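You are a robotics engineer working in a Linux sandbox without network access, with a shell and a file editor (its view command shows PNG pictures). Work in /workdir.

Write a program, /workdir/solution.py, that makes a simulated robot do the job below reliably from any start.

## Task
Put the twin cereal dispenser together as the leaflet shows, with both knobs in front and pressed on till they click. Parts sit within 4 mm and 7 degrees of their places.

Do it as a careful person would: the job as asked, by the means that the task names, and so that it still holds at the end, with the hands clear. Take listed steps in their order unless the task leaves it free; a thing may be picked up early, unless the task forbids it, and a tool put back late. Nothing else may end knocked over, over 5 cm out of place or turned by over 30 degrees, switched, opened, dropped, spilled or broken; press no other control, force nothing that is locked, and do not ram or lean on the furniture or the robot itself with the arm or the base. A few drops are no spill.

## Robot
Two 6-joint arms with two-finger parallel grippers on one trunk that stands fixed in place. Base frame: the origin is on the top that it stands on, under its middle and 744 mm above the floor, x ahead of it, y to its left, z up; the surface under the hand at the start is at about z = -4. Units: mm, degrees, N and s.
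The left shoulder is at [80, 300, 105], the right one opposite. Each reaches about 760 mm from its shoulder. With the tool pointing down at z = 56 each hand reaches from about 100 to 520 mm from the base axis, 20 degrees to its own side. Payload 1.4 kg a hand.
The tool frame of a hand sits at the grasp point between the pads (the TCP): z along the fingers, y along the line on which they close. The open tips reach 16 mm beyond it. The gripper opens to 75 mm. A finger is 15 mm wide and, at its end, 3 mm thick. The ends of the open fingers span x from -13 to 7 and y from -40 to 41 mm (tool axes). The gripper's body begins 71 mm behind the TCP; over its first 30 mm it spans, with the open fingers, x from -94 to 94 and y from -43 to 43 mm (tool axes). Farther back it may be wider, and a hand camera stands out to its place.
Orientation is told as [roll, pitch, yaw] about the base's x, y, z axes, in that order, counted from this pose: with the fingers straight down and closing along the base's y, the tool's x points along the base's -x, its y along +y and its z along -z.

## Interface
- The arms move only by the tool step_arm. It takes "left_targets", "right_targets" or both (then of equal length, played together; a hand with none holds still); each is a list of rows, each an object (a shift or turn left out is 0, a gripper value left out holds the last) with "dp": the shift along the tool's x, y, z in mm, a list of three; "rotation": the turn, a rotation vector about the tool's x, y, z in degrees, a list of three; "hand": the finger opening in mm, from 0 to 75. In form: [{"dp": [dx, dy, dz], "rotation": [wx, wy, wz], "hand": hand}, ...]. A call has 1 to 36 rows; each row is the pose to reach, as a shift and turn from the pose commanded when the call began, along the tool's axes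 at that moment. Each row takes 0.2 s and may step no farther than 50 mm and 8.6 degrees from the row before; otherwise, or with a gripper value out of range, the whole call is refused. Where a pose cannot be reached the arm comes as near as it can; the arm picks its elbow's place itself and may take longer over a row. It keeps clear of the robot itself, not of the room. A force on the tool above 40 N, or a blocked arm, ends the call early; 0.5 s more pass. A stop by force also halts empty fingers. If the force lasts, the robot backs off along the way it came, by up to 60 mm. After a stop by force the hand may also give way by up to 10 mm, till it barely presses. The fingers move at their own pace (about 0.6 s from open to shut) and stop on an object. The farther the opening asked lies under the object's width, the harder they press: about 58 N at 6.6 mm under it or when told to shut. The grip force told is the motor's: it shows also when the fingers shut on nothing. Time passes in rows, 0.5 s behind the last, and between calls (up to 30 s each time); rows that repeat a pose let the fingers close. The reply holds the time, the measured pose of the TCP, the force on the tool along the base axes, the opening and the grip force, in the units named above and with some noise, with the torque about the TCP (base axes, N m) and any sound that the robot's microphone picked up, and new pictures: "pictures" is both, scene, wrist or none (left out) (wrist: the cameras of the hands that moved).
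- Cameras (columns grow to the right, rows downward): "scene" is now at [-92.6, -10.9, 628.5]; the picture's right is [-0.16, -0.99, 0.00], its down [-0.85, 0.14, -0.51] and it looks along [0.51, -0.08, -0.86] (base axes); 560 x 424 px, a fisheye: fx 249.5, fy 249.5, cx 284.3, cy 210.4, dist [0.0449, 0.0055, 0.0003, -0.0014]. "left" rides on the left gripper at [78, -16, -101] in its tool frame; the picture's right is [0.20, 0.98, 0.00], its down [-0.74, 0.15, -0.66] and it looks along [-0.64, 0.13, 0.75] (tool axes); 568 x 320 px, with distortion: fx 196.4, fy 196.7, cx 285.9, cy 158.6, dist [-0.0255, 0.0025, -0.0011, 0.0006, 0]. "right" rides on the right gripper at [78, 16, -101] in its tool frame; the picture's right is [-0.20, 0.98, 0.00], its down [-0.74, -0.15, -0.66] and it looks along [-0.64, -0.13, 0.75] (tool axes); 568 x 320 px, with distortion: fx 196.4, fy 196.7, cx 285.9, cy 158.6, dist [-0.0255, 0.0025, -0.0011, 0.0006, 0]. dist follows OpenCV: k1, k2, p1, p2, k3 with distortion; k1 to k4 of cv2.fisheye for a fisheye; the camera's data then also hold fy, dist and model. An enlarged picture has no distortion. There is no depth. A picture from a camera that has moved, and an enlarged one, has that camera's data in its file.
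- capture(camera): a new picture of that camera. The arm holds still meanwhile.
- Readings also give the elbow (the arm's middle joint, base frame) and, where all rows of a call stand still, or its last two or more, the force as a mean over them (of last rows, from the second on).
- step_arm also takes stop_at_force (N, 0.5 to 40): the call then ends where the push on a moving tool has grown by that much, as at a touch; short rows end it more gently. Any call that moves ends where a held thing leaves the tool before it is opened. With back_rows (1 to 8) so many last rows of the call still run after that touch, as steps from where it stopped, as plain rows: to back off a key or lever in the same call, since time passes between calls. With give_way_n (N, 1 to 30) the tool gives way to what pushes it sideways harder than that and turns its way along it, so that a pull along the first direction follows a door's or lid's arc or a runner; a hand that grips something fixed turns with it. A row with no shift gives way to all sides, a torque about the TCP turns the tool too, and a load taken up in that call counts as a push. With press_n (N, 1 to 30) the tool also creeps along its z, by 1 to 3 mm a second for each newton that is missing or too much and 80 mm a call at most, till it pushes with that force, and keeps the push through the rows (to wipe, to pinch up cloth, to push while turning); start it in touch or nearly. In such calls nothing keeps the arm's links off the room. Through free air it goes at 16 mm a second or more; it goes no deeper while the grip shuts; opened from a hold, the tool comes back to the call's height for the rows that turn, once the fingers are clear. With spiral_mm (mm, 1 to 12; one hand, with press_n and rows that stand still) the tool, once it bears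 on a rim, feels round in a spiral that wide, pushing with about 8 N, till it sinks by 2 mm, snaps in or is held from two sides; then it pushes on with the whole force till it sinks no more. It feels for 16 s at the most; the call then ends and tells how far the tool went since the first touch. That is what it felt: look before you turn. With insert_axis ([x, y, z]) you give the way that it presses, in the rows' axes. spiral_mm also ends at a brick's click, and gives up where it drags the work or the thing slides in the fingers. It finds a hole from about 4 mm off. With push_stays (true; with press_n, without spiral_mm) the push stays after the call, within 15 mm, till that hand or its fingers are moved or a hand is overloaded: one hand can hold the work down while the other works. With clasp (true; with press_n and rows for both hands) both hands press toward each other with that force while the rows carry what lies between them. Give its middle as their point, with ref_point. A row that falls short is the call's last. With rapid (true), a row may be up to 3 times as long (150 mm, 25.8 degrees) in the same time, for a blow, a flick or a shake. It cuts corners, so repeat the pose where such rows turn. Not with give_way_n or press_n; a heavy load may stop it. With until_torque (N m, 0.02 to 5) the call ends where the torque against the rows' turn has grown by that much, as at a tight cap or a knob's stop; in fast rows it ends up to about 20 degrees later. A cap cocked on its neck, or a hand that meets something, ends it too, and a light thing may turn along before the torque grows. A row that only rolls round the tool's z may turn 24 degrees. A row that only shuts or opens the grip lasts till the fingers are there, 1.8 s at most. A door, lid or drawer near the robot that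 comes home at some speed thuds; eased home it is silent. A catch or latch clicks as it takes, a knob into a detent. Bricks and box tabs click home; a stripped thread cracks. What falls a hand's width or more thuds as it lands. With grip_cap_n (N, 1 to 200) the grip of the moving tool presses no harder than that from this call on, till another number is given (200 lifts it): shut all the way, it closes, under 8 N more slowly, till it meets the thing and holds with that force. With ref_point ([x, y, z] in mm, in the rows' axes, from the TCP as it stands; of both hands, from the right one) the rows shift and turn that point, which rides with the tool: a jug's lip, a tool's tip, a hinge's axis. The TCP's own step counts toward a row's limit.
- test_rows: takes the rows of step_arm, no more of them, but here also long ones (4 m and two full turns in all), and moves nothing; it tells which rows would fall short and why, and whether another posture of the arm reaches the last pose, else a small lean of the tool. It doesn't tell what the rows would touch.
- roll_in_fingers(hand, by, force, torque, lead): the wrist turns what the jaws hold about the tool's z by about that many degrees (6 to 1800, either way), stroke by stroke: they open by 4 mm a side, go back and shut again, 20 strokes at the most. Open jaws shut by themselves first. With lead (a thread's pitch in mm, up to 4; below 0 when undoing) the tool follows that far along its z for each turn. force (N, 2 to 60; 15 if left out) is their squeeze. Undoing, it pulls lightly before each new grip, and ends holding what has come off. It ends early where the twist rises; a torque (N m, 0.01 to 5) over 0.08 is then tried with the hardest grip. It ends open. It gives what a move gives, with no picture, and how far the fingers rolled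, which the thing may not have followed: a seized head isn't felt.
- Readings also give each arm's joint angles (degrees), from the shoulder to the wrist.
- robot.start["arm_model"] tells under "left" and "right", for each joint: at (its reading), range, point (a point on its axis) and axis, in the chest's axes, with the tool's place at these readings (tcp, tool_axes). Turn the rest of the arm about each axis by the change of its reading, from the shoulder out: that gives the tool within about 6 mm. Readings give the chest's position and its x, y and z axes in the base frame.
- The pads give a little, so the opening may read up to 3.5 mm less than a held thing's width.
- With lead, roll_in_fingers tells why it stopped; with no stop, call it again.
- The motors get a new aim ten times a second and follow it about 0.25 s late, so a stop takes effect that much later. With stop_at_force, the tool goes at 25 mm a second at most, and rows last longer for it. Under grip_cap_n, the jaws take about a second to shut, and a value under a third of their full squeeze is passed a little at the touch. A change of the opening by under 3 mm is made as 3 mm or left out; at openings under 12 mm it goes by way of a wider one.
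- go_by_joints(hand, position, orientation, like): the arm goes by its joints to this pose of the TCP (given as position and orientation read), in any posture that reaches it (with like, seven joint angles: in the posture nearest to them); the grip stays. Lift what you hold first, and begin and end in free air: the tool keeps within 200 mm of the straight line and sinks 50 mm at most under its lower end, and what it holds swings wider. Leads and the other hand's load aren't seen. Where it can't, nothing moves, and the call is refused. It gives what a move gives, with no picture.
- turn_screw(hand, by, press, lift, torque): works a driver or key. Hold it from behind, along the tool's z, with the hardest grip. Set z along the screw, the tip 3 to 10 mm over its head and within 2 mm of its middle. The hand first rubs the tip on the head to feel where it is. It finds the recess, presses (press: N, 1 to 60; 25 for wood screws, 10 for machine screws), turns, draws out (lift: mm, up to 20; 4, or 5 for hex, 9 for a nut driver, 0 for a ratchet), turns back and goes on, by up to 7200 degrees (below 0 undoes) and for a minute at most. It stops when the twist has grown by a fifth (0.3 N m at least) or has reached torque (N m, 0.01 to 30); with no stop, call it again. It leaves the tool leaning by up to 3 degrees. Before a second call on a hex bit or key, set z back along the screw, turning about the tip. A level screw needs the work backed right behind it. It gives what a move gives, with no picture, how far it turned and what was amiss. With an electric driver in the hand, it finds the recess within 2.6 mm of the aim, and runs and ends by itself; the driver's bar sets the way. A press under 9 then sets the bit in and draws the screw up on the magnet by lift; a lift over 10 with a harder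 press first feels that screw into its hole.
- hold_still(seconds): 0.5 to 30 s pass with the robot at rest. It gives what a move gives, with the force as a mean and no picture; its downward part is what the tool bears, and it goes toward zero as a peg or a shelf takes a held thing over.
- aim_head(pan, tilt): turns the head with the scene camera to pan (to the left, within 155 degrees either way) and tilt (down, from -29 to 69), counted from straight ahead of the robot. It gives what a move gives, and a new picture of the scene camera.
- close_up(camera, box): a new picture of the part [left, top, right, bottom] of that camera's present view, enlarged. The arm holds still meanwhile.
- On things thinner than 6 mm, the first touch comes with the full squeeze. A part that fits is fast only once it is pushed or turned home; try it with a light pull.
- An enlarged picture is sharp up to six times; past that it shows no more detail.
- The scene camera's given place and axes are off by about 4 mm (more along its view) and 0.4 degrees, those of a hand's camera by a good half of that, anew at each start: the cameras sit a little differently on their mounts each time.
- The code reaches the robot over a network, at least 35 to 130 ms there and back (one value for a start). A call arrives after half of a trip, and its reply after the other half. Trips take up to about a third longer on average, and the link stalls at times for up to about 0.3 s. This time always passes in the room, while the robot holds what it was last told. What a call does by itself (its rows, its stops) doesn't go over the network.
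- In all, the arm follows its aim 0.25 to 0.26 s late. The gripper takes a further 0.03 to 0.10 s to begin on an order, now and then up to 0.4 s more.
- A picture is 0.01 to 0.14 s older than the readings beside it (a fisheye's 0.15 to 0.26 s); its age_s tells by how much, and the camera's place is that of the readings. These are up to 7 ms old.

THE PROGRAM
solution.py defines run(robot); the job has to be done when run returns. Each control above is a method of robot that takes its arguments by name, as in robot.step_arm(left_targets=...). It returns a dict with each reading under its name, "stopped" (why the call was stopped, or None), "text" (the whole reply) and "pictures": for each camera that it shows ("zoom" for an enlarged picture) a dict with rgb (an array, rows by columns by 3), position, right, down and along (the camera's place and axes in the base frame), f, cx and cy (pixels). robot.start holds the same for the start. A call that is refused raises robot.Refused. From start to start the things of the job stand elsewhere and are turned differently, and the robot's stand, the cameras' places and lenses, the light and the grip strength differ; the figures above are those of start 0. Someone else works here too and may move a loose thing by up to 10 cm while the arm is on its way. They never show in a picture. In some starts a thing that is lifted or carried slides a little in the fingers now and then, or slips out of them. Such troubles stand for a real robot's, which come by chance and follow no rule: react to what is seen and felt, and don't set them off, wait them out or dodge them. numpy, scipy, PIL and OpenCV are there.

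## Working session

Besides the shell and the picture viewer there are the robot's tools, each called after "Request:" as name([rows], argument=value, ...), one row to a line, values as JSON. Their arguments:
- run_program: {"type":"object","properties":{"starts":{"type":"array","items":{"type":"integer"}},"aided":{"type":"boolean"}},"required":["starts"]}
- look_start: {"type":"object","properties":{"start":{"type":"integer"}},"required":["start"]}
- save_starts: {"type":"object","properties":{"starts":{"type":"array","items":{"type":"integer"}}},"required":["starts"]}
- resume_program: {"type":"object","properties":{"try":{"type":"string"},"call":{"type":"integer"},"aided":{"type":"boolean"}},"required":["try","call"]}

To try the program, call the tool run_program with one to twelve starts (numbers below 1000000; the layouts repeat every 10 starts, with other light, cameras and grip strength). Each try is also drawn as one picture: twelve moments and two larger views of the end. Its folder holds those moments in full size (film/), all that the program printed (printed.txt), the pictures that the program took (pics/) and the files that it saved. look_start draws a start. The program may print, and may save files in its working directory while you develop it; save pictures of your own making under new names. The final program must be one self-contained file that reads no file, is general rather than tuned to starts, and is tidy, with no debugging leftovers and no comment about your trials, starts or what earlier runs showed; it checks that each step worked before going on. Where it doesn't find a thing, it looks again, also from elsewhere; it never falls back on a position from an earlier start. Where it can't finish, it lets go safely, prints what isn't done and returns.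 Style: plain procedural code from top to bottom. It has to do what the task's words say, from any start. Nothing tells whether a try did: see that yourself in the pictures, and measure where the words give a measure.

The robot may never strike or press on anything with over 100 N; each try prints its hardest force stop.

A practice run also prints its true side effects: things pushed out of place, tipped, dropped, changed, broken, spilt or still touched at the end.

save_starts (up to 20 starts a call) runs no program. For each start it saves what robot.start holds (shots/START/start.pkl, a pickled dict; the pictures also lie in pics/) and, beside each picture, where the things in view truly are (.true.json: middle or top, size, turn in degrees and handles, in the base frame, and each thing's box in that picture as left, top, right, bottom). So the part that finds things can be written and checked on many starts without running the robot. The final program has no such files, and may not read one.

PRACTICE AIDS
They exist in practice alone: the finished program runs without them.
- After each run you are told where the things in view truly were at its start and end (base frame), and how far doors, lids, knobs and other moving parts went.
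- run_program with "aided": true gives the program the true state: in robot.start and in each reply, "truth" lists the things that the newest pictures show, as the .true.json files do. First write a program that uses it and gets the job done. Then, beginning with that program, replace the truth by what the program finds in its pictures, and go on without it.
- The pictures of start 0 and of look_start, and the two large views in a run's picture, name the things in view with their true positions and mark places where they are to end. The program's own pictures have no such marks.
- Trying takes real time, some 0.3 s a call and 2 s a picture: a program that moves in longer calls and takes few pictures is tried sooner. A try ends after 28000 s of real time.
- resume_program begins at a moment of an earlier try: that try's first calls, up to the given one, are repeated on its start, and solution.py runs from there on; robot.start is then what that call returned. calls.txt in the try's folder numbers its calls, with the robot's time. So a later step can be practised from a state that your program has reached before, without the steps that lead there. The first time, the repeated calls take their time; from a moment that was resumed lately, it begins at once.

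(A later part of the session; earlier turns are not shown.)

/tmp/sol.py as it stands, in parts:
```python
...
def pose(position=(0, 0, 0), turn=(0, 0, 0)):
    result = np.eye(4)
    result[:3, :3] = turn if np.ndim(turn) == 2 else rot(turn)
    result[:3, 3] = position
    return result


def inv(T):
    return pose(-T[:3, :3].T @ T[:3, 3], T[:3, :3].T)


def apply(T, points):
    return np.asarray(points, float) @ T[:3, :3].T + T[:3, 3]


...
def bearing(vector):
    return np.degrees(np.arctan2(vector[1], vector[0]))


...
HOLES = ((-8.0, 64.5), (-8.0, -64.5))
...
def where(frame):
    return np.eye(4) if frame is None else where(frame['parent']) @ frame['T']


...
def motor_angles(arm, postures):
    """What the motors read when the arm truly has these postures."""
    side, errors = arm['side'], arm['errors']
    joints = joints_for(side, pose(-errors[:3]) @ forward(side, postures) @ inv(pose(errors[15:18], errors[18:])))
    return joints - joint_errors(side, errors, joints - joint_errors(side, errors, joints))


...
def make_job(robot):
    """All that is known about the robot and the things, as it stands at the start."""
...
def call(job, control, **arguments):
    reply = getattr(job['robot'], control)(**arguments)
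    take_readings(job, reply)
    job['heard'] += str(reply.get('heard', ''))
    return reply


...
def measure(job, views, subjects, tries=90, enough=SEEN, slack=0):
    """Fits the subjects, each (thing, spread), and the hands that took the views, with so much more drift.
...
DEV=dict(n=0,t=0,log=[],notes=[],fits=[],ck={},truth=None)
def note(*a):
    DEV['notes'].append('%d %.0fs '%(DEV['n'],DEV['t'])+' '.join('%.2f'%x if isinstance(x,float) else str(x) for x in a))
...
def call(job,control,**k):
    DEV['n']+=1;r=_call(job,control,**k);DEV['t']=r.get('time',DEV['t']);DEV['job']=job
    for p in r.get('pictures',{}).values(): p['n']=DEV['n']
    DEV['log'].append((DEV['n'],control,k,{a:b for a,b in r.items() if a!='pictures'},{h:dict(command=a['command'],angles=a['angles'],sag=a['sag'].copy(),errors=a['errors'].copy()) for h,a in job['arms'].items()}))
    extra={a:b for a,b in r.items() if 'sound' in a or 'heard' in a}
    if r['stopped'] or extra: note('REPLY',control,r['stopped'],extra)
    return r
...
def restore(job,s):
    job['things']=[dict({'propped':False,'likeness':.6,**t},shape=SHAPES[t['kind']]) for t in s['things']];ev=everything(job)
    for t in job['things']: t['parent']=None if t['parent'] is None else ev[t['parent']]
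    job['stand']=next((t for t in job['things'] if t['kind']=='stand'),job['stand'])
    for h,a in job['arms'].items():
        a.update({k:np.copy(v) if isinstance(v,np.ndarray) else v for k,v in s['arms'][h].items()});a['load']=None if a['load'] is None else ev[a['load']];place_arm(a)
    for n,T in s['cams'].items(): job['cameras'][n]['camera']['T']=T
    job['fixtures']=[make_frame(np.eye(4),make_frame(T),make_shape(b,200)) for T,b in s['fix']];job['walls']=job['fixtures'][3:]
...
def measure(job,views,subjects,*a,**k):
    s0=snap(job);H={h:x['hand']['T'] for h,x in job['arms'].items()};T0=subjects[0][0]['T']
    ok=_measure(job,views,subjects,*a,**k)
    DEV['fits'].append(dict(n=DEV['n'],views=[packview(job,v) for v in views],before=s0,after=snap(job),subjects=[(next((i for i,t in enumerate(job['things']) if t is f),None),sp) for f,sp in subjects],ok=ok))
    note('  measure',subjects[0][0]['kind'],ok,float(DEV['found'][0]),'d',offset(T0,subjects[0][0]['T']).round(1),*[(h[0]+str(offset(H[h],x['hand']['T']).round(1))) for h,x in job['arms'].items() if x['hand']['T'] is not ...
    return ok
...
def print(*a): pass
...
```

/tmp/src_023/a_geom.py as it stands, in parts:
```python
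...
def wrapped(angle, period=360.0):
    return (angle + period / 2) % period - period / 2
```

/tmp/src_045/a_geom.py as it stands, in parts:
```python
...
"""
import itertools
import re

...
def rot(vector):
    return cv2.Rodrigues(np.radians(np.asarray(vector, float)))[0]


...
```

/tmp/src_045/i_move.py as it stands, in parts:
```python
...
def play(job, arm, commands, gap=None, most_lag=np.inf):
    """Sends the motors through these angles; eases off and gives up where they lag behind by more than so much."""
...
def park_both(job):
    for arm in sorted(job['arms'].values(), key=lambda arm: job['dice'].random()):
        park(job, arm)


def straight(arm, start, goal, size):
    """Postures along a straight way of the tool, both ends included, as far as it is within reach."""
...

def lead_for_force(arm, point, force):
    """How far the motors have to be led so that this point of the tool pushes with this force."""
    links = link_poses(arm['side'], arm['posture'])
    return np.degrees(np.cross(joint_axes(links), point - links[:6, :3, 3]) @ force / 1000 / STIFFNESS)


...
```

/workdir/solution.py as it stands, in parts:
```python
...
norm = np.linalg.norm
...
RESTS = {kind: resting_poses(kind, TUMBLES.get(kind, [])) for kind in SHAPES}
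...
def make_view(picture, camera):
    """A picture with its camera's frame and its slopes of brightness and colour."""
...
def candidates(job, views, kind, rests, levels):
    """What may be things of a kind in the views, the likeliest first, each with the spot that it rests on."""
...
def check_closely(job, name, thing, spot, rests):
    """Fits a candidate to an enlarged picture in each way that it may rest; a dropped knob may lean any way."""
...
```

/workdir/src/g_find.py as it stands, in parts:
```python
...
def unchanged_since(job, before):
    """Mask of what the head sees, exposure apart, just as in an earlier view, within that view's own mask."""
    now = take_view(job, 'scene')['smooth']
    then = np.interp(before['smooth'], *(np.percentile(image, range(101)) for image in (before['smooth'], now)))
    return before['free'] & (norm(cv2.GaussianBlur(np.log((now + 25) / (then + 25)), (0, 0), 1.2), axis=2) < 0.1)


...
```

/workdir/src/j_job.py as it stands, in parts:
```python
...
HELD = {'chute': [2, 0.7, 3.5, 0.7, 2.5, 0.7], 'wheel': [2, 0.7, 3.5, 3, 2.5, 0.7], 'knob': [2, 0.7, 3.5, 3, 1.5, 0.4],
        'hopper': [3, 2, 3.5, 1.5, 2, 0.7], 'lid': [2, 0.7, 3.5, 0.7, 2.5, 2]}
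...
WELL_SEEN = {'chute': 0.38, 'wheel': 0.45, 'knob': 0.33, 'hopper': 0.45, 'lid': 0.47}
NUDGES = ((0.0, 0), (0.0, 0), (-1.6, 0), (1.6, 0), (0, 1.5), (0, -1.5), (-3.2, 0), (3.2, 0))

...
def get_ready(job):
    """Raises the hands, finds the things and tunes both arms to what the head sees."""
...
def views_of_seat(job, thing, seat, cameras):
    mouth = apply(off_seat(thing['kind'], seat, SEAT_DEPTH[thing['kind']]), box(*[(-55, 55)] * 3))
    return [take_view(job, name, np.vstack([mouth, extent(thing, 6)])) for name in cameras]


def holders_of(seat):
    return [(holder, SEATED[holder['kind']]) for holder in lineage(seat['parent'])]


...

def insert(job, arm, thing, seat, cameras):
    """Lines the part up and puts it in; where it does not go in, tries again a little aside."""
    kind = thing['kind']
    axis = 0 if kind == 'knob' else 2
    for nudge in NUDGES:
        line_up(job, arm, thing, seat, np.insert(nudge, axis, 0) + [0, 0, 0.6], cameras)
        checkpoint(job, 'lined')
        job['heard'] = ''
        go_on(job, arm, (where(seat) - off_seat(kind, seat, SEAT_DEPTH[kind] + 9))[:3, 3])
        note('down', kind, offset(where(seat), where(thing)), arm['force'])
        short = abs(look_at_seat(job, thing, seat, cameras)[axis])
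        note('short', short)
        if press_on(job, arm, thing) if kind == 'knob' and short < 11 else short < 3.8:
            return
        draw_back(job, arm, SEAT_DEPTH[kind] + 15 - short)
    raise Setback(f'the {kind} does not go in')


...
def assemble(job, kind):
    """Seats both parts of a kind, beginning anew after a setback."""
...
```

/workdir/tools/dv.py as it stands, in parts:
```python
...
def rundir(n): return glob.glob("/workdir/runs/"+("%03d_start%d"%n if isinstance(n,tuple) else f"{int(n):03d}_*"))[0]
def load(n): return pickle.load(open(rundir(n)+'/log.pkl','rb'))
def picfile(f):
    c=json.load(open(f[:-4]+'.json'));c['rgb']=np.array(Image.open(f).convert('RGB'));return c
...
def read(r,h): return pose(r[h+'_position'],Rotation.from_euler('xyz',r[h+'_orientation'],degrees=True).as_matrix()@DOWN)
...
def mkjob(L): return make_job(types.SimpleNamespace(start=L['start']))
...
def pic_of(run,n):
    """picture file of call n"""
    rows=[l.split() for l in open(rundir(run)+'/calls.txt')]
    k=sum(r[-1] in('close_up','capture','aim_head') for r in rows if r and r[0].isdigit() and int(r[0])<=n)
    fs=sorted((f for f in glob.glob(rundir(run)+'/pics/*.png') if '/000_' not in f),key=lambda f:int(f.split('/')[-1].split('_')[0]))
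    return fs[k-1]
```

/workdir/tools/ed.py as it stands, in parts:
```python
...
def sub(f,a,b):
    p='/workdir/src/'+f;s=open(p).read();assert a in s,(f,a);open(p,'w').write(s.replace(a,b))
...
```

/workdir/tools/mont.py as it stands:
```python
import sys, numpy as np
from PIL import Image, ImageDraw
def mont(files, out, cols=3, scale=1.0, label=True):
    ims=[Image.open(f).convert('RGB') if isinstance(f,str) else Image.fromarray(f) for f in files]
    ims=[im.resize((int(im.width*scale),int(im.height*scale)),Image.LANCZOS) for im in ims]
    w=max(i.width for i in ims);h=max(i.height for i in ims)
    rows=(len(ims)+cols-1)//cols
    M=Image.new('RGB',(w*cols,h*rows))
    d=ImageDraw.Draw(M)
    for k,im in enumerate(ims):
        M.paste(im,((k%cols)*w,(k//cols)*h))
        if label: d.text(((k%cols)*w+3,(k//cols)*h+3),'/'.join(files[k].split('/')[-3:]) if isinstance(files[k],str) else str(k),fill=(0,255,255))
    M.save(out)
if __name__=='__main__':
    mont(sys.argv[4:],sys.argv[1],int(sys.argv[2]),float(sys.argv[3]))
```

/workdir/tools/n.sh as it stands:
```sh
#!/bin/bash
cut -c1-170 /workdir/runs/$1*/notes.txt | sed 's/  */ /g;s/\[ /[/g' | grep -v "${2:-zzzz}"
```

Request:
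run_program(starts=[800,801,802,803,805,806,807,808,809], aided=true)

```text
start 800: the simulator could not run this start; take another

start 801: the simulator could not run this start; take another

start 802: the program ran to its end; ended at 4169 s after 6271 calls; force stops 0; side effects: none; picture: runs/049_start802/film.png
truly, at the start (base frame, mm): dispenser stand middle [383.0, 61.0, 52.0], turned -96.0 degrees; dispenser chute middle [233.0, 219.0, 26.0], turned -79.0 degrees; paddle wheel middle [359.0, 329.0, 16.0], turned -69.0 degrees; cereal hopper middle [528.0, 256.0, 70.0], turned -116.0 degrees; hopper lid middle [548.0, 442.0, 12.0], turned -130.0 degrees; dispenser chute middle [189.0, -77.0, 26.0], turned -110.0 degrees; paddle wheel middle [154.0, -149.0, 16.0], turned -103.0 degrees; cereal hopper middle [363.0, -174.0, 70.0], turned -116.0 degrees; hopper lid middle [314.0, -322.0, 12.0], turned -101.0 degrees; dispenser knob middle [350.0, 422.0, 12.0], turned -102.0 degrees; dispenser knob middle [114.0, -204.0, 12.0], turned -94.0 degrees; oatmeal box middle [637.0, -375.0, 80.0], turned -105.0 degrees; oatmeal box middle [598.0, -520.0, 80.0], turned -105.0 degrees; cereal dispenser leaflet middle [741.0, 307.0, 128.0], turned -102.0 degrees
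truly, at the end (base frame, mm): dispenser stand middle [383.0, 61.0, 52.0], turned -96.0 degrees; dispenser chute middle [383.0, 126.0, 121.0], turned 83.0 degrees; paddle wheel middle [376.0, 126.0, 135.0], turned -97.0 degrees; cereal hopper middle [370.0, -1.0, 219.0], turned -7.0 degrees; hopper lid middle [383.0, 126.0, 304.0], turned -97.0 degrees; dispenser chute middle [369.0, -2.0, 121.0], turned 84.0 degrees; paddle wheel middle [363.0, 0.0, 135.0], turned -97.0 degrees; cereal hopper middle [383.0, 126.0, 219.0], turned -97.0 degrees; hopper lid middle [369.0, 0.0, 304.0], turned -97.0 degrees; dispenser knob middle [337.0, 131.0, 135.0], turned 83.0 degrees; dispenser knob middle [323.0, 4.0, 135.0], turned -97.0 degrees

start 803: the simulator could not run this start; take another

start 805: the simulator could not run this start; take another

start 806: the program ran to its end; ended at 2856 s after 4361 calls; force stops 0; side effects: none; picture: runs/049_start806/film.png
truly, at the start (base frame, mm): dispenser stand middle [410.0, 60.0, 47.0], turned -103.0 degrees; dispenser chute middle [289.0, 212.0, 21.0], turned -133.0 degrees; paddle wheel middle [229.0, 370.0, 11.0], turned -110.0 degrees; cereal hopper middle [465.0, 280.0, 65.0], turned -95.0 degrees; hopper lid middle [524.0, 464.0, 7.0], turned -108.0 degrees; dispenser chute middle [186.0, -85.0, 21.0], turned -55.0 degrees; paddle wheel middle [281.0, -162.0, 11.0], turned -124.0 degrees; cereal hopper middle [430.0, -169.0, 65.0], turned -110.0 degrees; hopper lid middle [339.0, -338.0, 7.0], turned -78.0 degrees; dispenser knob middle [381.0, 493.0, 7.0], turned -105.0 degrees; dispenser knob middle [173.0, -264.0, 7.0], turned -98.0 degrees; oatmeal box middle [668.0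, -346.0, 75.0], turned -101.0 degrees; oatmeal box middle [639.0, -493.0, 75.0], turned -101.0 degrees; cereal dispenser leaflet middle [700.0, 330.0, 123.0], turned -103.0 degrees
truly, at the end (base frame, mm): dispenser stand middle [410.0, 60.0, 47.0], turned -103.0 degrees; dispenser chute middle [418.0, 124.0, 116.0], turned 77.0 degrees; paddle wheel middle [412.0, 126.0, 130.0], turned -104.0 degrees; cereal hopper middle [418.0, 124.0, 214.0], turned -13.0 degrees; hopper lid middle [419.0, 124.0, 299.0], turned -103.0 degrees; dispenser chute middle [387.0, 0.0, 116.0], turned 77.0 degrees; paddle wheel middle [378.0, 3.0, 130.0], turned 76.0 degrees; cereal hopper middle [387.0, 1.0, 214.0], turned 166.0 degrees; hopper lid middle [387.0, 1.0, 299.0], turned -104.0 degrees; dispenser knob middle [373.0, 136.0, 130.0], turned -104.0 degrees; dispenser knob middle [339.0, 13.0, 130.0], turned -104.0 degrees

start 807: the simulator could not run this start; take another

start 808: the simulator could not run this start; take another

start 809: the simulator could not run this start; take another
```

```bash
cd /workdir && cp /tmp/solution_045.py solution.py; for d in runs/049_*; do echo "$d drops $(grep -c ' DROP' $d/notes.txt) $(tail -1 $d/notes.txt)"; grep 'SETBACK\|FAILURE\|EXC' $d/notes.txt | grep -v 'dev drop' | cut -d' ' -f3- | cut -c1-70 | sed 's/stopped in row.*/slip/' | sort | uniq -c; done
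```

```text
runs/049_start800 drops  
runs/049_start801 drops  
runs/049_start802 drops 10 6271 4169s real 8515 cpu 2246
      1 SETBACK a chute is not where it was
      1 SETBACK a hopper is not where it was
      3 SETBACK a hopper lay so that no hand could take it
runs/049_start803 drops  
runs/049_start805 drops  
runs/049_start806 drops 10 4361 2856s real 6758 cpu 1281
      3 SETBACK a chute is not where it was
      1 SETBACK something is in the way of the left arm
runs/049_start807 drops  
runs/049_start808 drops  
runs/049_start809 drops  grep: runs/049_start800/notes.txt: No such file or directory
tail: cannot open 'runs/049_start800/notes.txt' for reading: No such file or directory
grep: runs/049_start800/notes.txt: No such file or directory
grep: runs/049_start801/notes.txt: No such file or directory
tail: cannot open 'runs/049_start801/notes.txt' for reading: No such file or directory
grep: runs/049_start801/notes.txt: No such file or directory
grep: runs/049_start803/notes.txt: No such file or directory
tail: cannot open 'runs/049_start803/notes.txt' for reading: No such file or directory
grep: runs/049_start803/notes.txt: No such file or directory
grep: runs/049_start805/notes.txt: No such file or directory
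tail: cannot open 'runs/049_start805/notes.txt' for reading: No such file or directory
grep: runs/049_start805/notes.txt: No such file or directory
grep: runs/049_start807/notes.txt: No such file or directory
tail: cannot open 'runs/049_start807/notes.txt' for reading: No such file or directory
grep: runs/049_start807/notes.txt: No such file or directory
grep: runs/049_start808/notes.txt: No such file or directory
tail: cannot open 'runs/049_start808/notes.txt' for reading: No such file or directory
grep: runs/049_start808/notes.txt: No such file or directory
grep: runs/049_start809/notes.txt: No such file or directory
tail: cannot open 'runs/049_start809/notes.txt' for reading: No such file or directory
grep: runs/049_start809/notes.txt: No such file or directory
```

```bash
cd /workdir; cmp solution.py /tmp/solution_045.py && echo "solution.py is version 045"; for d in runs/049_*; do echo "$d: $(ls $d | tr '\n' ' ') $(du -sh $d | cut -f1) $(stat -c %y $d | cut -c12-19)"; done; ls -la runs/049_start802/log.pkl; ls runs/049_start802/pics | wc -l; free -g | head -2; nproc; for s in 802 806; do awk '{print $NF}' runs/049_start$s/calls.txt | sort | uniq -c | tr '\n' ' '; echo; done
```

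```text
solution.py is version 045
runs/049_start800: pics printed.txt solution.py  121M 01:08:38
runs/049_start801: pics printed.txt solution.py  107M 01:08:17
runs/049_start802: calls.txt film film.png log.pkl notes.txt pics printed.txt solution.py  377M 03:31:57
runs/049_start803: pics printed.txt solution.py  77M 01:08:17
runs/049_start805: pics printed.txt solution.py  100M 01:08:32
runs/049_start806: calls.txt film film.png log.pkl notes.txt pics printed.txt solution.py  330M 03:02:03
runs/049_start807: pics printed.txt solution.py  76M 01:08:13
runs/049_start808: pics printed.txt solution.py  91M 01:08:49
runs/049_start809: pics printed.txt solution.py  104M 01:08:38
-rw-r--r-- 1 agent agent 56068410 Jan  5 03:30 runs/049_start802/log.pkl
1802
               total        used        free      shared  buff/cache   available
Mem:               3           0           3           0           0           3
2
      3 aim_head     204 capture     691 close_up      12 go_by_joints      15 hold_still     517 step_arm    4829 test_rows 
      3 aim_head     177 capture     573 close_up      12 go_by_joints      14 hold_still     523 step_arm    3059 test_rows 
```

```bash
cd /workdir && for s in 802 806; do echo "== $s"; grep closely runs/049_start$s/notes.txt | awk '{k=$5; t=$NF+0; n[k]++; if(t>m[k])m[k]=t} END{for(k in n) printf "%s n=%d max=%ds; ",k,n[k],m[k]; print ""}'; done; tools/n.sh 049_start806 'line_up\|down \|short\|glide\|measure\|gap\|CHECK\|watching\|camfit' | grep -v 'closely.* -1.00 ' | awk '!/closely/ || $(NF-3)>0.35' | cut -c1-135 | head -34; python3 -c "
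import json,glob
f=sorted(glob.glob('shots/*/pics/*scene*.true.json')+glob.glob('shots/*/*scene*.true.json'))[0];T=json.load(open(f));T=T if isinstance(T,list) else T.get('things',T)
print(f,sorted({k for t in T for k in t}));[print({k:v for k,v in t.items() if k in('name','size')}) for t in T[:3]+T[9:10]]"
```

```text
== 802
stand n=1 max=0s; hopper n=134 max=9s; wheel n=4 max=9s; chute n=8 max=13s; lid n=10 max=5s; knob n=10 max=9s; 
== 806
stand n=1 max=0s; hopper n=4 max=8s; wheel n=4 max=9s; chute n=29 max=14s; lid n=17 max=6s; knob n=10 max=8s; 
4 6s table -10.00 -60 -474 770
70 106s plan chute left 13.46 25.00 [291. 218.] [420. 131. 95.]
82 126s REPLY step_arm None {'heard': 'thud'}
82 126s DROP chute 10 [290. 237. 163.]
82 126s SETBACK the left arm stopped: dev drop
98 136s TRUE chute [([332.0, 149.0, 29.0], 146.0), ([186.0, -85.0, 21.0], -55.0)]
107 136s closely scene chute from [355. 164. 42.] to [350. 176. 44.] [0.4 0.8 -0.5] prop 0.48 0.36 chg 0.85 13s
330 136s plan chute left -10.81 72.50 [360. 199.] [130. 62. 28.]
337 293s SETBACK a chute is not where it was
355 307s closely scene chute from [326. 156. 29.] to [320. 162. 31.] [-0.1 -0.9 0.4] prop 0.48 0.36 chg 1.00 12s
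359 307s closely scene chute from [324. 155. 32.] to [336. 156. 40.] [-0.3 0. -0.9] prop 0.48 0.36 chg 1.00 12s
871 307s plan chute left -19.09 157.50 [327. 160.] [203. 184. 62.]
904 513s TRUE chute [([202.0, 179.0, 21.0], 77.0), ([186.0, -85.0, 21.0], -55.0)]
908 513s closely scene chute from [204. 185. 33.] to [204. 186. 33.] [-0. 0. -1.] flat 0.36 0.36 chg 1.00 12s
910 513s closely scene chute from [198. 181. 29.] to [204. 186. 33.] [-0. 0. -1.] flat 0.37 0.37 chg 1.00 13s
912 513s closely scene chute from [197. 180. 29.] to [204. 186. 33.] [0. 0. -1.] flat 0.36 0.36 chg 1.00 12s
914 513s closely scene chute from [207. 180. 28.] to [203. 186. 33.] [0. 0. -1.] flat 0.36 0.36 chg 1.00 14s
1336 513s plan chute left -11.34 130.00 [204. 186.] [222. 193. 28.]
1419 734s plan chute left 2.75 60.00 [227. 190.] [261. 100. 0.]
1420 734s TRUE chute [([213.0, 154.0, 19.0], -111.0), ([186.0, -85.0, 21.0], -55.0)]
1429 758s SETBACK a chute is not where it was
1443 770s TRUE chute [([211.0, 167.0, 19.0], -139.0), ([186.0, -85.0, 21.0], -55.0)]
1447 770s closely scene chute from [214. 175. 28.] to [214. 175. 28.] [-0. 1. 0.] flat 0.65 0.57 chg 1.00 14s
1492 770s plan chute left -2.53 50.00 [236. 194.] [191. 116. 0.]
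1527 938s plan chute left 13.02 25.00 [190. 116.] [420. 131. 95.]
1528 938s TRUE chute [([189.0, 110.0, 21.0], 89.0), ([186.0, -85.0, 21.0], -55.0)]
1564 989s seated chute [-0.23 0.65 0.28 0.35 0.25 -0.06] 0.67 0.62
1577 1002s plan chute right 11.81 30.00 [188. -80.] [390. 5. 95.]
1578 1002s TRUE chute [([417.0, 125.0, 116.0], 76.0), ([186.0, -85.0, 21.0], -55.0)]
1590 1025s DROP chute 6 [207. -52. 99.]
1590 1025s SETBACK the right arm stopped: dev drop
1606 1039s TRUE chute [([417.0, 125.0, 116.0], 76.0), ([111.0, -8.0, 19.0], 151.0)]
1610 1039s closely scene chute from [115. -3. 28.] to [115. -3. 28.] [-0. 1. 0.] flat 0.63 0.63 chg 1.00 11s
2079 1039s plan chute right -8.44 110.00 [140. -17.] [226. 78. 28.]
shots/0/pics/000_scene.true.json ['box', 'centre', 'foot_top_z', 'name', 'size', 'tilt', 'yaw']
{'name': 'dispenser stand', 'size': [270.0, 160.0, 113.0]}
{'name': 'dispenser chute', 'size': [58.0, 58.0, 62.0]}
{'name': 'paddle wheel', 'size': [46.0, 41.0, 84.0]}
{'name': 'dispenser knob', 'size': [38.0, 33.0, 24.0]}
```

```bash
cd /workdir && for d in runs/049_start80{0,1,3,5,7,8,9}; do n=$(ls $d/pics | sed 's/_.*//' | sort -n | tail -1); echo "$d last call $n: $(stat -c '%n %z' $d/pics/${n}_*.png | sed 's/.*pics.//' | cut -c1-36)"; done; cat > /tmp/q.py <<'E'
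import glob,os,time
for d in ('049_start802','049_start806','049_start800','046_start811','046_start813'):
    F=sorted((os.stat(f).st_ctime,os.path.basename(f)) for f in glob.glob(f'runs/{d}/pics/*.png'))
    g=sorted(((b[0]-a[0],time.strftime('%H:%M:%S',time.gmtime(a[0])),a[1][:5],b[1][:5]) for a,b in zip(F,F[1:])),reverse=True)[:4]
    print(d,[(round(x[0]),)+x[1:] for x in g])
print([d[5:] for d in sorted(glob.glob('runs/0*')) if not os.path.exists(d+'/calls.txt')])
E
python3 /tmp/q.py
```

```text
runs/049_start800 last call 1020: 1020_zoom.png 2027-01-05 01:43:12.59
runs/049_start801 last call 2375: 2375_left.png 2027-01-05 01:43:12.59
runs/049_start803 last call 2778: 2778_zoom.png 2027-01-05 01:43:45.39
runs/049_start805 last call 1209: 1209_zoom.png 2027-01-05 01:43:05.06
runs/049_start807 last call 1244: 1244_zoom.png 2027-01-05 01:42:23.46
runs/049_start808 last call 2274: 2274_zoom.png 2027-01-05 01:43:08.59
runs/049_start809 last call 2252: 2252_zoom.png 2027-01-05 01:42:58.50
049_start802 [(2132, '01:43:06', '2523_', '2528_'), (230, '01:32:55', '1430_', '2190_'), (195, '01:15:15', '119_z', '700_s'), (149, '02:40:21', '3818_', '4383_')]
049_start806 [(2135, '01:43:25', '1541_', '1545_'), (157, '01:25:39', '393_z', '905_s'), (129, '01:35:19', '951_z', '1375_'), (120, '01:39:29', '1485_', '1486_')]
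049_start800 [(164, '01:39:44', '1012_', '1013_'), (95, '01:13:27', '112_z', '113_z'), (78, '01:29:22', '588_z', '651_s'), (67, '01:34:53', '770_z', '890_s')]
046_start811 [(220, '00:29:04', '5613_', '6864_'), (204, '00:22:53', '4328_', '5549_'), (177, '23:55:29', '893_z', '1626_'), (166, '00:07:26', '2420_', '3256_')]
046_start813 [(77, '23:42:54', '039_z', '040_z'), (48, '23:53:56', '382_z', '388_z'), (35, '23:50:54', '306_z', '307_z'), (30, '23:56:50', '458_z', '472_z')]
['049_start800', '049_start801', '049_start803', '049_start805', '049_start807', '049_start808', '049_start809']
```

```bash
cd /workdir; cmp solution.py /tmp/solution_045.py && echo "solution.py is version 045"; cat > /tmp/q.py <<'E'
exec(open('/workdir/tools/dv.py').read())
import resource;M=lambda:resource.getrusage(0).ru_maxrss//1024
L=load((47,811));job=mkjob(L);restore(job,list(L['ck'].values())[-1]);job['dropped']={'chute':0,'knob':0,'hopper':0}
job['cameras']['scene']=make_view(picfile(pic_of((46,811),11)),job['cameras']['scene']['camera']);cam=job['cameras']['scene']['camera']
V=lambda n:make_view(picfile(pic_of((46,811),n)),cam);views=[V(n) for n in (206,207,208)];print('base',M())
candidates(job,views,'knob',RESTS['knob'][:1],(0,));print('old search',M())
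take_view=lambda *x:make_view(picfile('runs/048_start811/pics/235_scene.png'),cam)
m=unchanged_since(job,dict(V(12),free=True));job['unchanged']={k:m for k in job['dropped']}
take_view=lambda *x:V(212)
for k in job['dropped']:
    C=candidates(job,views,k,RESTS[k],(0,))
    if C: check_closely(job,'scene',*C[0],RESTS[k])
    print('new search',k,len(C),M())
E
python3 /tmp/q.py
cat > /tmp/ends.txt <<'E'
800 382 75 49 -99 384 140 118 -99 378 140 132 -99 384 140 216 -99 384 141 301 -99 364 13 118 -99 358 15 132 -100 364 14 216 -100 364 15 301 -100 338 146 132 -99 319 22 132 -100
801 370 101 47 -86 358 164 116 -88 352 165 130 -89 359 165 214 -88 359 165 299 -88 367 36 116 -86 361 36 130 -86 367 37 214 -86 367 37 299 -86 312 164 130 -89 321 33 130 -86
802 383 61 52 -96 383 126 121 -96 377 126 135 -96 383 126 219 -96 383 126 304 -96 369 -2 121 -96 363 0 135 -96 370 -1 219 -96 369 -1 304 -96 337 130 135 -96 323 4 135 -96
803 412 86 51 -93 407 151 121 -94 400 151 135 -95 408 151 219 -95 408 151 303 -95 402 24 121 -93 396 24 135 -93 402 24 219 -93 402 24 303 -93 361 155 135 -95 356 26 135 -93
805 399 96 49 -77 377 157 118 -77 371 156 132 -77 378 157 216 -77 377 158 301 -77 407 33 118 -76 400 32 132 -76 407 33 216 -77 407 33 301 -77 332 148 132 -77 361 23 132 -76
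806 410 60 47 -103 418 125 116 -103 412 126 130 -103 418 125 214 -103 418 125 299 -103 388 0 116 -103 382 1 130 -103 388 0 214 -104 388 1 299 -104 373 135 130 -103 343 10 130 -103
807 382 61 50 -104 391 126 119 -104 385 127 133 -104 392 126 217 -104 392 126 302 -104 360 2 119 -104 354 3 133 -104 360 1 217 -104 359 2 302 -104 346 137 133 -104 315 13 133 -104
808 380 36 53 -100 384 101 123 -101 378 102 136 -101 384 100 221 -101 384 101 305 -101 361 -25 123 -100 355 -24 136 -101 362 -26 221 -100 361 -26 305 -100 338 110 136 -101 316 -17 136 -101
809 391 188 50 -86 379 252 119 -86 373 251 133 -87 380 251 217 -86 380 252 302 -86 388 124 119 -86 382 124 133 -86 388 124 217 -86 388 125 302 -86 333 249 133 -87 342 121 133 -86
810 382 75 52 -99 384 140 121 -99 378 140 135 -99 384 140 219 -99 384 140 304 -99 365 13 121 -98 359 15 135 -98 365 14 219 -98 365 14 304 -98 338 146 135 -99 319 21 135 -98
812 383 61 48 -96 383 125 117 -96 377 126 131 -96 383 126 215 -96 383 126 300 -96 369 -2 117 -96 363 -2 131 -96 370 -1 215 -96 369 -1 300 -96 337 130 131 -96 323 2 131 -96
813 412 86 52 -93 408 151 121 -93 402 152 135 -93 408 151 219 -93 409 150 304 -93 402 23 121 -93 396 24 135 -92 403 24 219 -93 403 23 304 -92 362 154 135 -93 356 26 135 -92
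814 449 81 47 -91 442 146 117 -91 436 146 130 -91 443 146 215 -91 442 147 299 -91 440 18 117 -91 434 18 130 -90 441 18 215 -91 441 18 299 -91 396 146 130 -91 394 19 130 -90
815 399 96 54 -77 407 33 123 -76 371 156 137 -78 377 157 221 -76 377 158 306 -76 377 157 123 -77 401 31 137 -76 407 34 221 -76 408 33 306 -76 332 148 137 -78 362 22 137 -76
816 410 60 54 -103 417 124 124 -104 411 125 138 -104 418 124 222 -103 418 124 306 -103 388 -1 124 -103 382 0 138 -104 388 -1 222 -104 388 0 306 -104 372 135 138 -104 343 10 138 -104
817 382 61 53 -104 391 125 122 -105 384 127 136 -106 391 125 220 -105 391 126 305 -105 360 1 122 -104 354 3 136 -104 360 1 220 -105 359 2 305 -105 346 138 136 -106 315 12 136 -104
818 380 36 55 -100 383 100 125 -101 377 102 139 -103 384 100 223 -101 385 101 307 -102 362 -26 125 -100 356 -25 139 -100 362 -25 223 -100 361 -26 307 -100 338 110 139 -103 316 -18 139 -100
819 391 188 55 -86 379 252 124 -86 373 251 138 -87 380 251 222 -87 379 252 307 -87 388 124 124 -86 381 124 138 -86 388 124 222 -86 389 125 307 -86 333 249 138 -87 342 121 138 -86
E
cat > tools/chk.py <<'E'
import numpy as np,sys
# places in the stand's axes, with the wheel in the middle of its play
NOM=dict(chute=(-8,69.3),wheel=(-17.3,83.2),hopper=(-8,167.3),lid=(-8,252),knob=(-57.2,83.2))
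K='chute wheel hopper lid chute wheel hopper lid knob knob'.split();E={k:[] for k in NOM};W=[]
for l in sys.stdin:
    v=np.array(l.split(),float);s=v[1:5];P=v[5:].reshape(-1,4);a=np.radians(s[3]+90);R=np.array([[np.cos(a),np.sin(a)],[-np.sin(a),np.cos(a)]]);e=[]
    for k,p in zip(K,P):
        x,y=R@(p[:2]-s[:2]);d=[x-NOM[k][0],y-np.sign(y)*64,p[2]-s[2]-NOM[k][1]];E[k].append(d);e.append(np.linalg.norm(d))
    W.append('%d:%.1fmm/%ddeg'%(v[0],max(e),abs((P[:,3]-s[3]+45)%90-45).max()))
print(*W)
for k,d in E.items(): print(k,'mean',np.mean(d,0).round(1),'sd',np.std(d,0).round(1),'max %.1f'%np.linalg.norm(d,axis=1).max())
E
python3 tools/chk.py < /tmp/ends.txt
```

```text
solution.py is version 045
base 171
old search 234
new search chute 120 234
new search knob 90 244
new search hopper 74 244
800:3.7mm/1deg 801:4.7mm/3deg 802:4.5mm/0deg 803:4.8mm/2deg 805:4.1mm/1deg 806:4.5mm/1deg 807:4.3mm/0deg 808:3.9mm/1deg 809:3.9mm/1deg 810:4.1mm/1deg 812:4.5mm/0deg 813:4.7mm/1deg 814:3.5mm/1deg 815:4.6mm/1deg 816:3.8mm/1deg 817:4.3mm/2deg 818:4.3mm/3deg 819:3.7mm/1deg
chute mean [ 0.6  0.4 -0. ] sd [0.5 0.5 0.4] max 2.1
wheel mean [ 3.7  0.5 -0. ] sd [0.6 0.6 0.4] max 4.8
hopper mean [ 1.   0.6 -0. ] sd [0.6 0.6 0.4] max 2.8
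lid mean [0.8 0.9 0. ] sd [0.8 0.6 0. ] max 2.7
knob mean [ 3.6  0.8 -0. ] sd [0.5 0.9 0.4] max 4.7
```

```bash
cd /workdir && tools/n.sh 049_start806 'glide\|closely' | grep -A14 'down knob' | cut -c1-120 | grep -v 'CHECK\|plan\|TRUE\|measure\|gap' | head -24; grep -h 'seated knob' runs/049_*/notes.txt runs/037_*/notes.txt | sed 's/  */ /g' | cut -c1-80 | head -8
```

```text
2860 1791s down knob [-1.17 -0.92 0.02 -0.14 0.9 -0.11] [-4.6 0.4 0.5]
2863 1791s short 2.42
2864 1794s press 6 [0.1 -0.11 -0.3 ] [-5. 1. 3.6]
2865 1795s press 8 [0.4 -0.31 -0.3 ] [-5.5 2.4 4.3]
2866 1796s press 10 [0.9 -0.2 -0.48] [-7.6 1.7 7.2]
2867 1797s press 12 [1.3 -0.39 -0.59] [-9.3 2.8 8.2]
2868 1798s press 14 [1.8 -0.69 -0.67] [-12. 2.9 9.8]
2869 1800s press 16 [2.29 -0.98 -0.85] [-13. 2.5 11.1]
2870 1801s REPLY step_arm None {'heard': 'snap'}
2870 1801s press 18 [2.9 -0.65 -0.83] [-15.1 2.8 13.3]
2877 1809s seated knob [-1.03 -0.15 0.07 -1.12 -0.05 1.18] 0.45 0.41
--
3141 2005s down knob [-3.15 0.14 0.16 -0.49 0.98 0.85] [-4. -1. 1.2]
3144 2005s short 4.15
3145 2007s press 6 [0.2 -0.41 -0.7 ] [-4.3 1.1 5. ]
3146 2008s press 8 [0.6 -0.71 -0.91] [-7.3 2.3 7.5]
3147 2010s press 10 [1.01 -1.24 -1.19] [-8.1 1.9 5.7]
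3148 2011s press 12 [1.51 -1.55 -1.67] [-9.7 2.8 8. ]
3149 2012s press 14 [2.51 -1.97 -1.97] [-10.4 3.2 10. ]
3150 2013s press 16 [2.91 -2.19 -2.25] [-13.1 3.5 12.8]
3151 2014s REPLY step_arm None {'heard': 'snap'}
3151 2014s press 18 [3.64 -2.94 -2.12] [-14.5 2.6 13.3]
3158 2022s seated knob [-1.72 -0.05 0.18 2.83 -0.63 -0.59] 0.45 0.38
2817 1573s seated knob [ 0.5 0.24 0.23 1.89 -0.33 0.32] 0.48 0.42
3124 1807s seated knob [-1.14 0.07 0.07 3.22 -0.52 0.47] 0.48 0.43
2877 1809s seated knob [-1.03 -0.15 0.07 -1.12 -0.05 1.18] 0.45 0.41
3158 2022s seated knob [-1.72 -0.05 0.18 2.83 -0.63 -0.59] 0.45 0.38
991 825s seated knob [-1.62 -0.08 0.14 3.1 0.02 -0.86] 0.45 0.39
1071 942s seated knob [-1.39 0.07 -0.01 1.52 -0.16 0.68] 0.45 0.40
731 690s seated knob [-1.01 0.08 0.12 0.02 0.17 0.15] 0.45 0.41
826 901s seated knob [-1.05 0.04 0.01 1.11 0.15 -0.09] 0.38 0.33
```

```bash
cd /workdir && cat > /tmp/q.py <<'E'
exec(open('/workdir/tools/dv.py').read())
for run in [(49,802),(49,806),(37,259),(37,301),(37,603),(37,608)]:
    L=load(run);job=mkjob(L)
    ns=[int(l.split()[0]) for l in open(rundir(run)+'/notes.txt') if 'seated knob' in l]
    for n in ns:
        f=[f for f in L['fits'] if f['n']==n][-1];restore(job,f['after']);S=inv(job['stand']['T'])
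        th={job['things'][i]['kind']:job['things'][i] for i,_ in f['subjects']};o=[]
        for k,x in(('chute',-8),('wheel',-8),('knob',-57.2)):
            T=S@where(th[k]);o+=[k,np.r_[T[0,3]-x,T[1,3]-np.sign(T[1,3])*64.5,bearing(T[:,0])].round(1)]
        tr=next(l[3]['truth'] for l in L['log'] if l[0]>n and l[2].get('camera')=='scene' and 'truth' in l[3] and any('stand' in t['name'] for t in l[3]['truth']) and any('knob' in t['name'] and t['centre'][2]>100 for t in l[3]['truth']))
        st=next(t for t in tr if 'stand' in t['name']);G=inv(pose(st['centre'],[0,0,st['yaw']+90]))
        p=min((apply(G,t['centre']) for t in tr if 'knob' in t['name']),key=lambda p:norm(p[:2]-T[:2,3]))
        print(run[1],*o,'true',np.r_[p[0]+57.2,p[1]-np.sign(p[1])*64.5].round(1))
    del L
E
python3 /tmp/q.py | sed 's/  */ /g;s/\[ /[/g;s/0 / /g;s/0\]/]/g'; python3 - <<'E'
import numpy as np
D=np.loadtxt('/tmp/ends.txt')[:,5:].reshape(-1,10,4)
print('half spacing',[round(np.linalg.norm(D[:,a,:2]-D[:,b,:2],axis=1).mean()/2,2) for a,b in((0,4),(1,5),(2,6),(3,7),(8,9))])
E
```

```text
802 chute [0.3 0.1 -0.3] wheel [0.5 -0.4 -0.4] knob [3.2 0.1 -0.1] true [4.1 0.3]
802 chute [-0.2 0.7 0.2] wheel [1.6 0.7 -0.2] knob [2.7 0.9 0.3] true [3.5 1.5]
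806 chute [0.5 -0.1 -0.5] wheel [1.9 0.5 -1.2] knob [3.1 1.3 -0.0] true [4.1 1.2]
806 chute [0.5 0.2 -0.5] wheel [2.5 0.7 0.4] knob [3.0 0.3 -0.2] true [3.2 0.7]
259 chute [1.0 1.0 0.1] wheel [2.5 1.1 0.7] knob [3.1 0.4 -0.1] true [2.6 1.2]
259 chute [-0.4 -0.0 -1.1] wheel [2.0 0.1 -1.8] knob [2.8 1.6 -1.1] true [2.7 1.5]
301 chute [0.2 0.3 -0.1] wheel [1.6 1.0 0.1] knob [2.8 0.9 0.3] true [4.7 1.3]
301 chute [-0.3 1.3 0.7] wheel [1.6 0.8 -0.0] knob [2.7 0.9 -0.1] true [3.6 1.1]
608 chute [-0.1 0.0 0.0] wheel [2.1 0.7 -0.2] knob [2.7 1.0 0.0] true [4.0 1.3]
608 chute [0.1 1.0 -0.0] wheel [1.7 1.3 -0.2] knob [2.8 1.6 0.0] true [3.2 2.2]
half spacing [np.float64(64.03), np.float64(63.91), np.float64(63.84), np.float64(64.0), np.float64(64.19)]
```

```bash
cd /workdir && cat > /tmp/e.py <<'E'
import sys;sys.path.insert(0,'tools')
from ed import *
sub('a_geom.py','import itertools\n','import contextlib\nimport itertools\n')
sub('i_move.py','''def lead_for_force(''','''def creep(job, arm, goal, point):
    """Takes the tool to a goal close by, leading each motor ever more till this point of the tool is there."""
    angles = motor_angles(arm, straight(arm, arm['hand']['T'], goal, 5)[-1])
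    for _ in range(7):
        if norm((apply(goal, point) - apply(arm['hand']['T'], point))[:2]) > 0.7:
            play(job, arm, [arm['command'] + 0.8 * (angles - arm['angles'])] * 2)


def lead_for_force(''')
sub('j_job.py','''NUDGES = ''','''KNOB_PLACES = np.add(HOLES, [-49, 0])
NUDGES = ''')
sub('j_job.py','''def insert(job''','''def ease_back(job, arm, knob, seat, cameras):
    """Pulls a knob lightly to its place, and with it the wheel that the push has set back against its chute."""
    stand = job['stand']
    for _ in range(4):
        seen = measure(job, views_of_seat(job, knob, seat, cameras), holders_of(seat)[::-1] + [(knob, HELD['knob'])])
        T = inv(stand['T']) @ where(knob)
        miss = np.clip(min(T[:2, 3] - KNOB_PLACES, key=norm), -3.5, 3.5)
        note('ease', miss, bearing(T[:, 0]), T[2, 3], arm['force'])
        if not seen or norm(miss) < 1.2:
            return
        goal = stand['T'] @ pose(T[:3, 3] - [*miss, 0], rot([0, 0, -bearing(T[:, 0])]) @ T[:3, :3])
        creep(job, arm, goal @ inv(knob['T']), knob['T'][:3, 3])


def insert(job''')
sub('j_job.py','''    insert(job, arm, thing, seat, cameras)
    let_go''','''    insert(job, arm, thing, seat, cameras)
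    if kind == 'knob':
        with contextlib.suppress(Setback):
            ease_back(job, arm, thing, seat, cameras)
    let_go''')
E
python3 /tmp/e.py; cat > dev/m14.py <<'E'
class Sink(list):
    def append(self,x): pass
DEV['log']=Sink();DEV['fits']=Sink()
def dev_run(robot):
    job=make_job(robot);get_ready(job)
    for kind in('chute','wheel','knob'): assemble(job,kind)
    park_both(job);note('DONE')
    tr=call(job,'capture',camera='scene')['truth'];st=next(t for t in tr if 'stand' in t['name']);G=inv(pose(st['centre'],[0,0,st['yaw']+90]))
    for k,x in(('chute',-8),('wheel',-17.3),('knob',-57.2)):
        P=[(apply(G,t['centre']),wrapped(t['yaw']-st['yaw'],90.)) for t in tr if t['name'].endswith(k)]
        note('END',k,[[round(float(v),1) for v in(p[0]-x,p[1]-np.sign(p[1])*64,p[2],a)] for p,a in P])
E
tools/mk.sh dev/m14.py && echo ok
```

```text
ok
```

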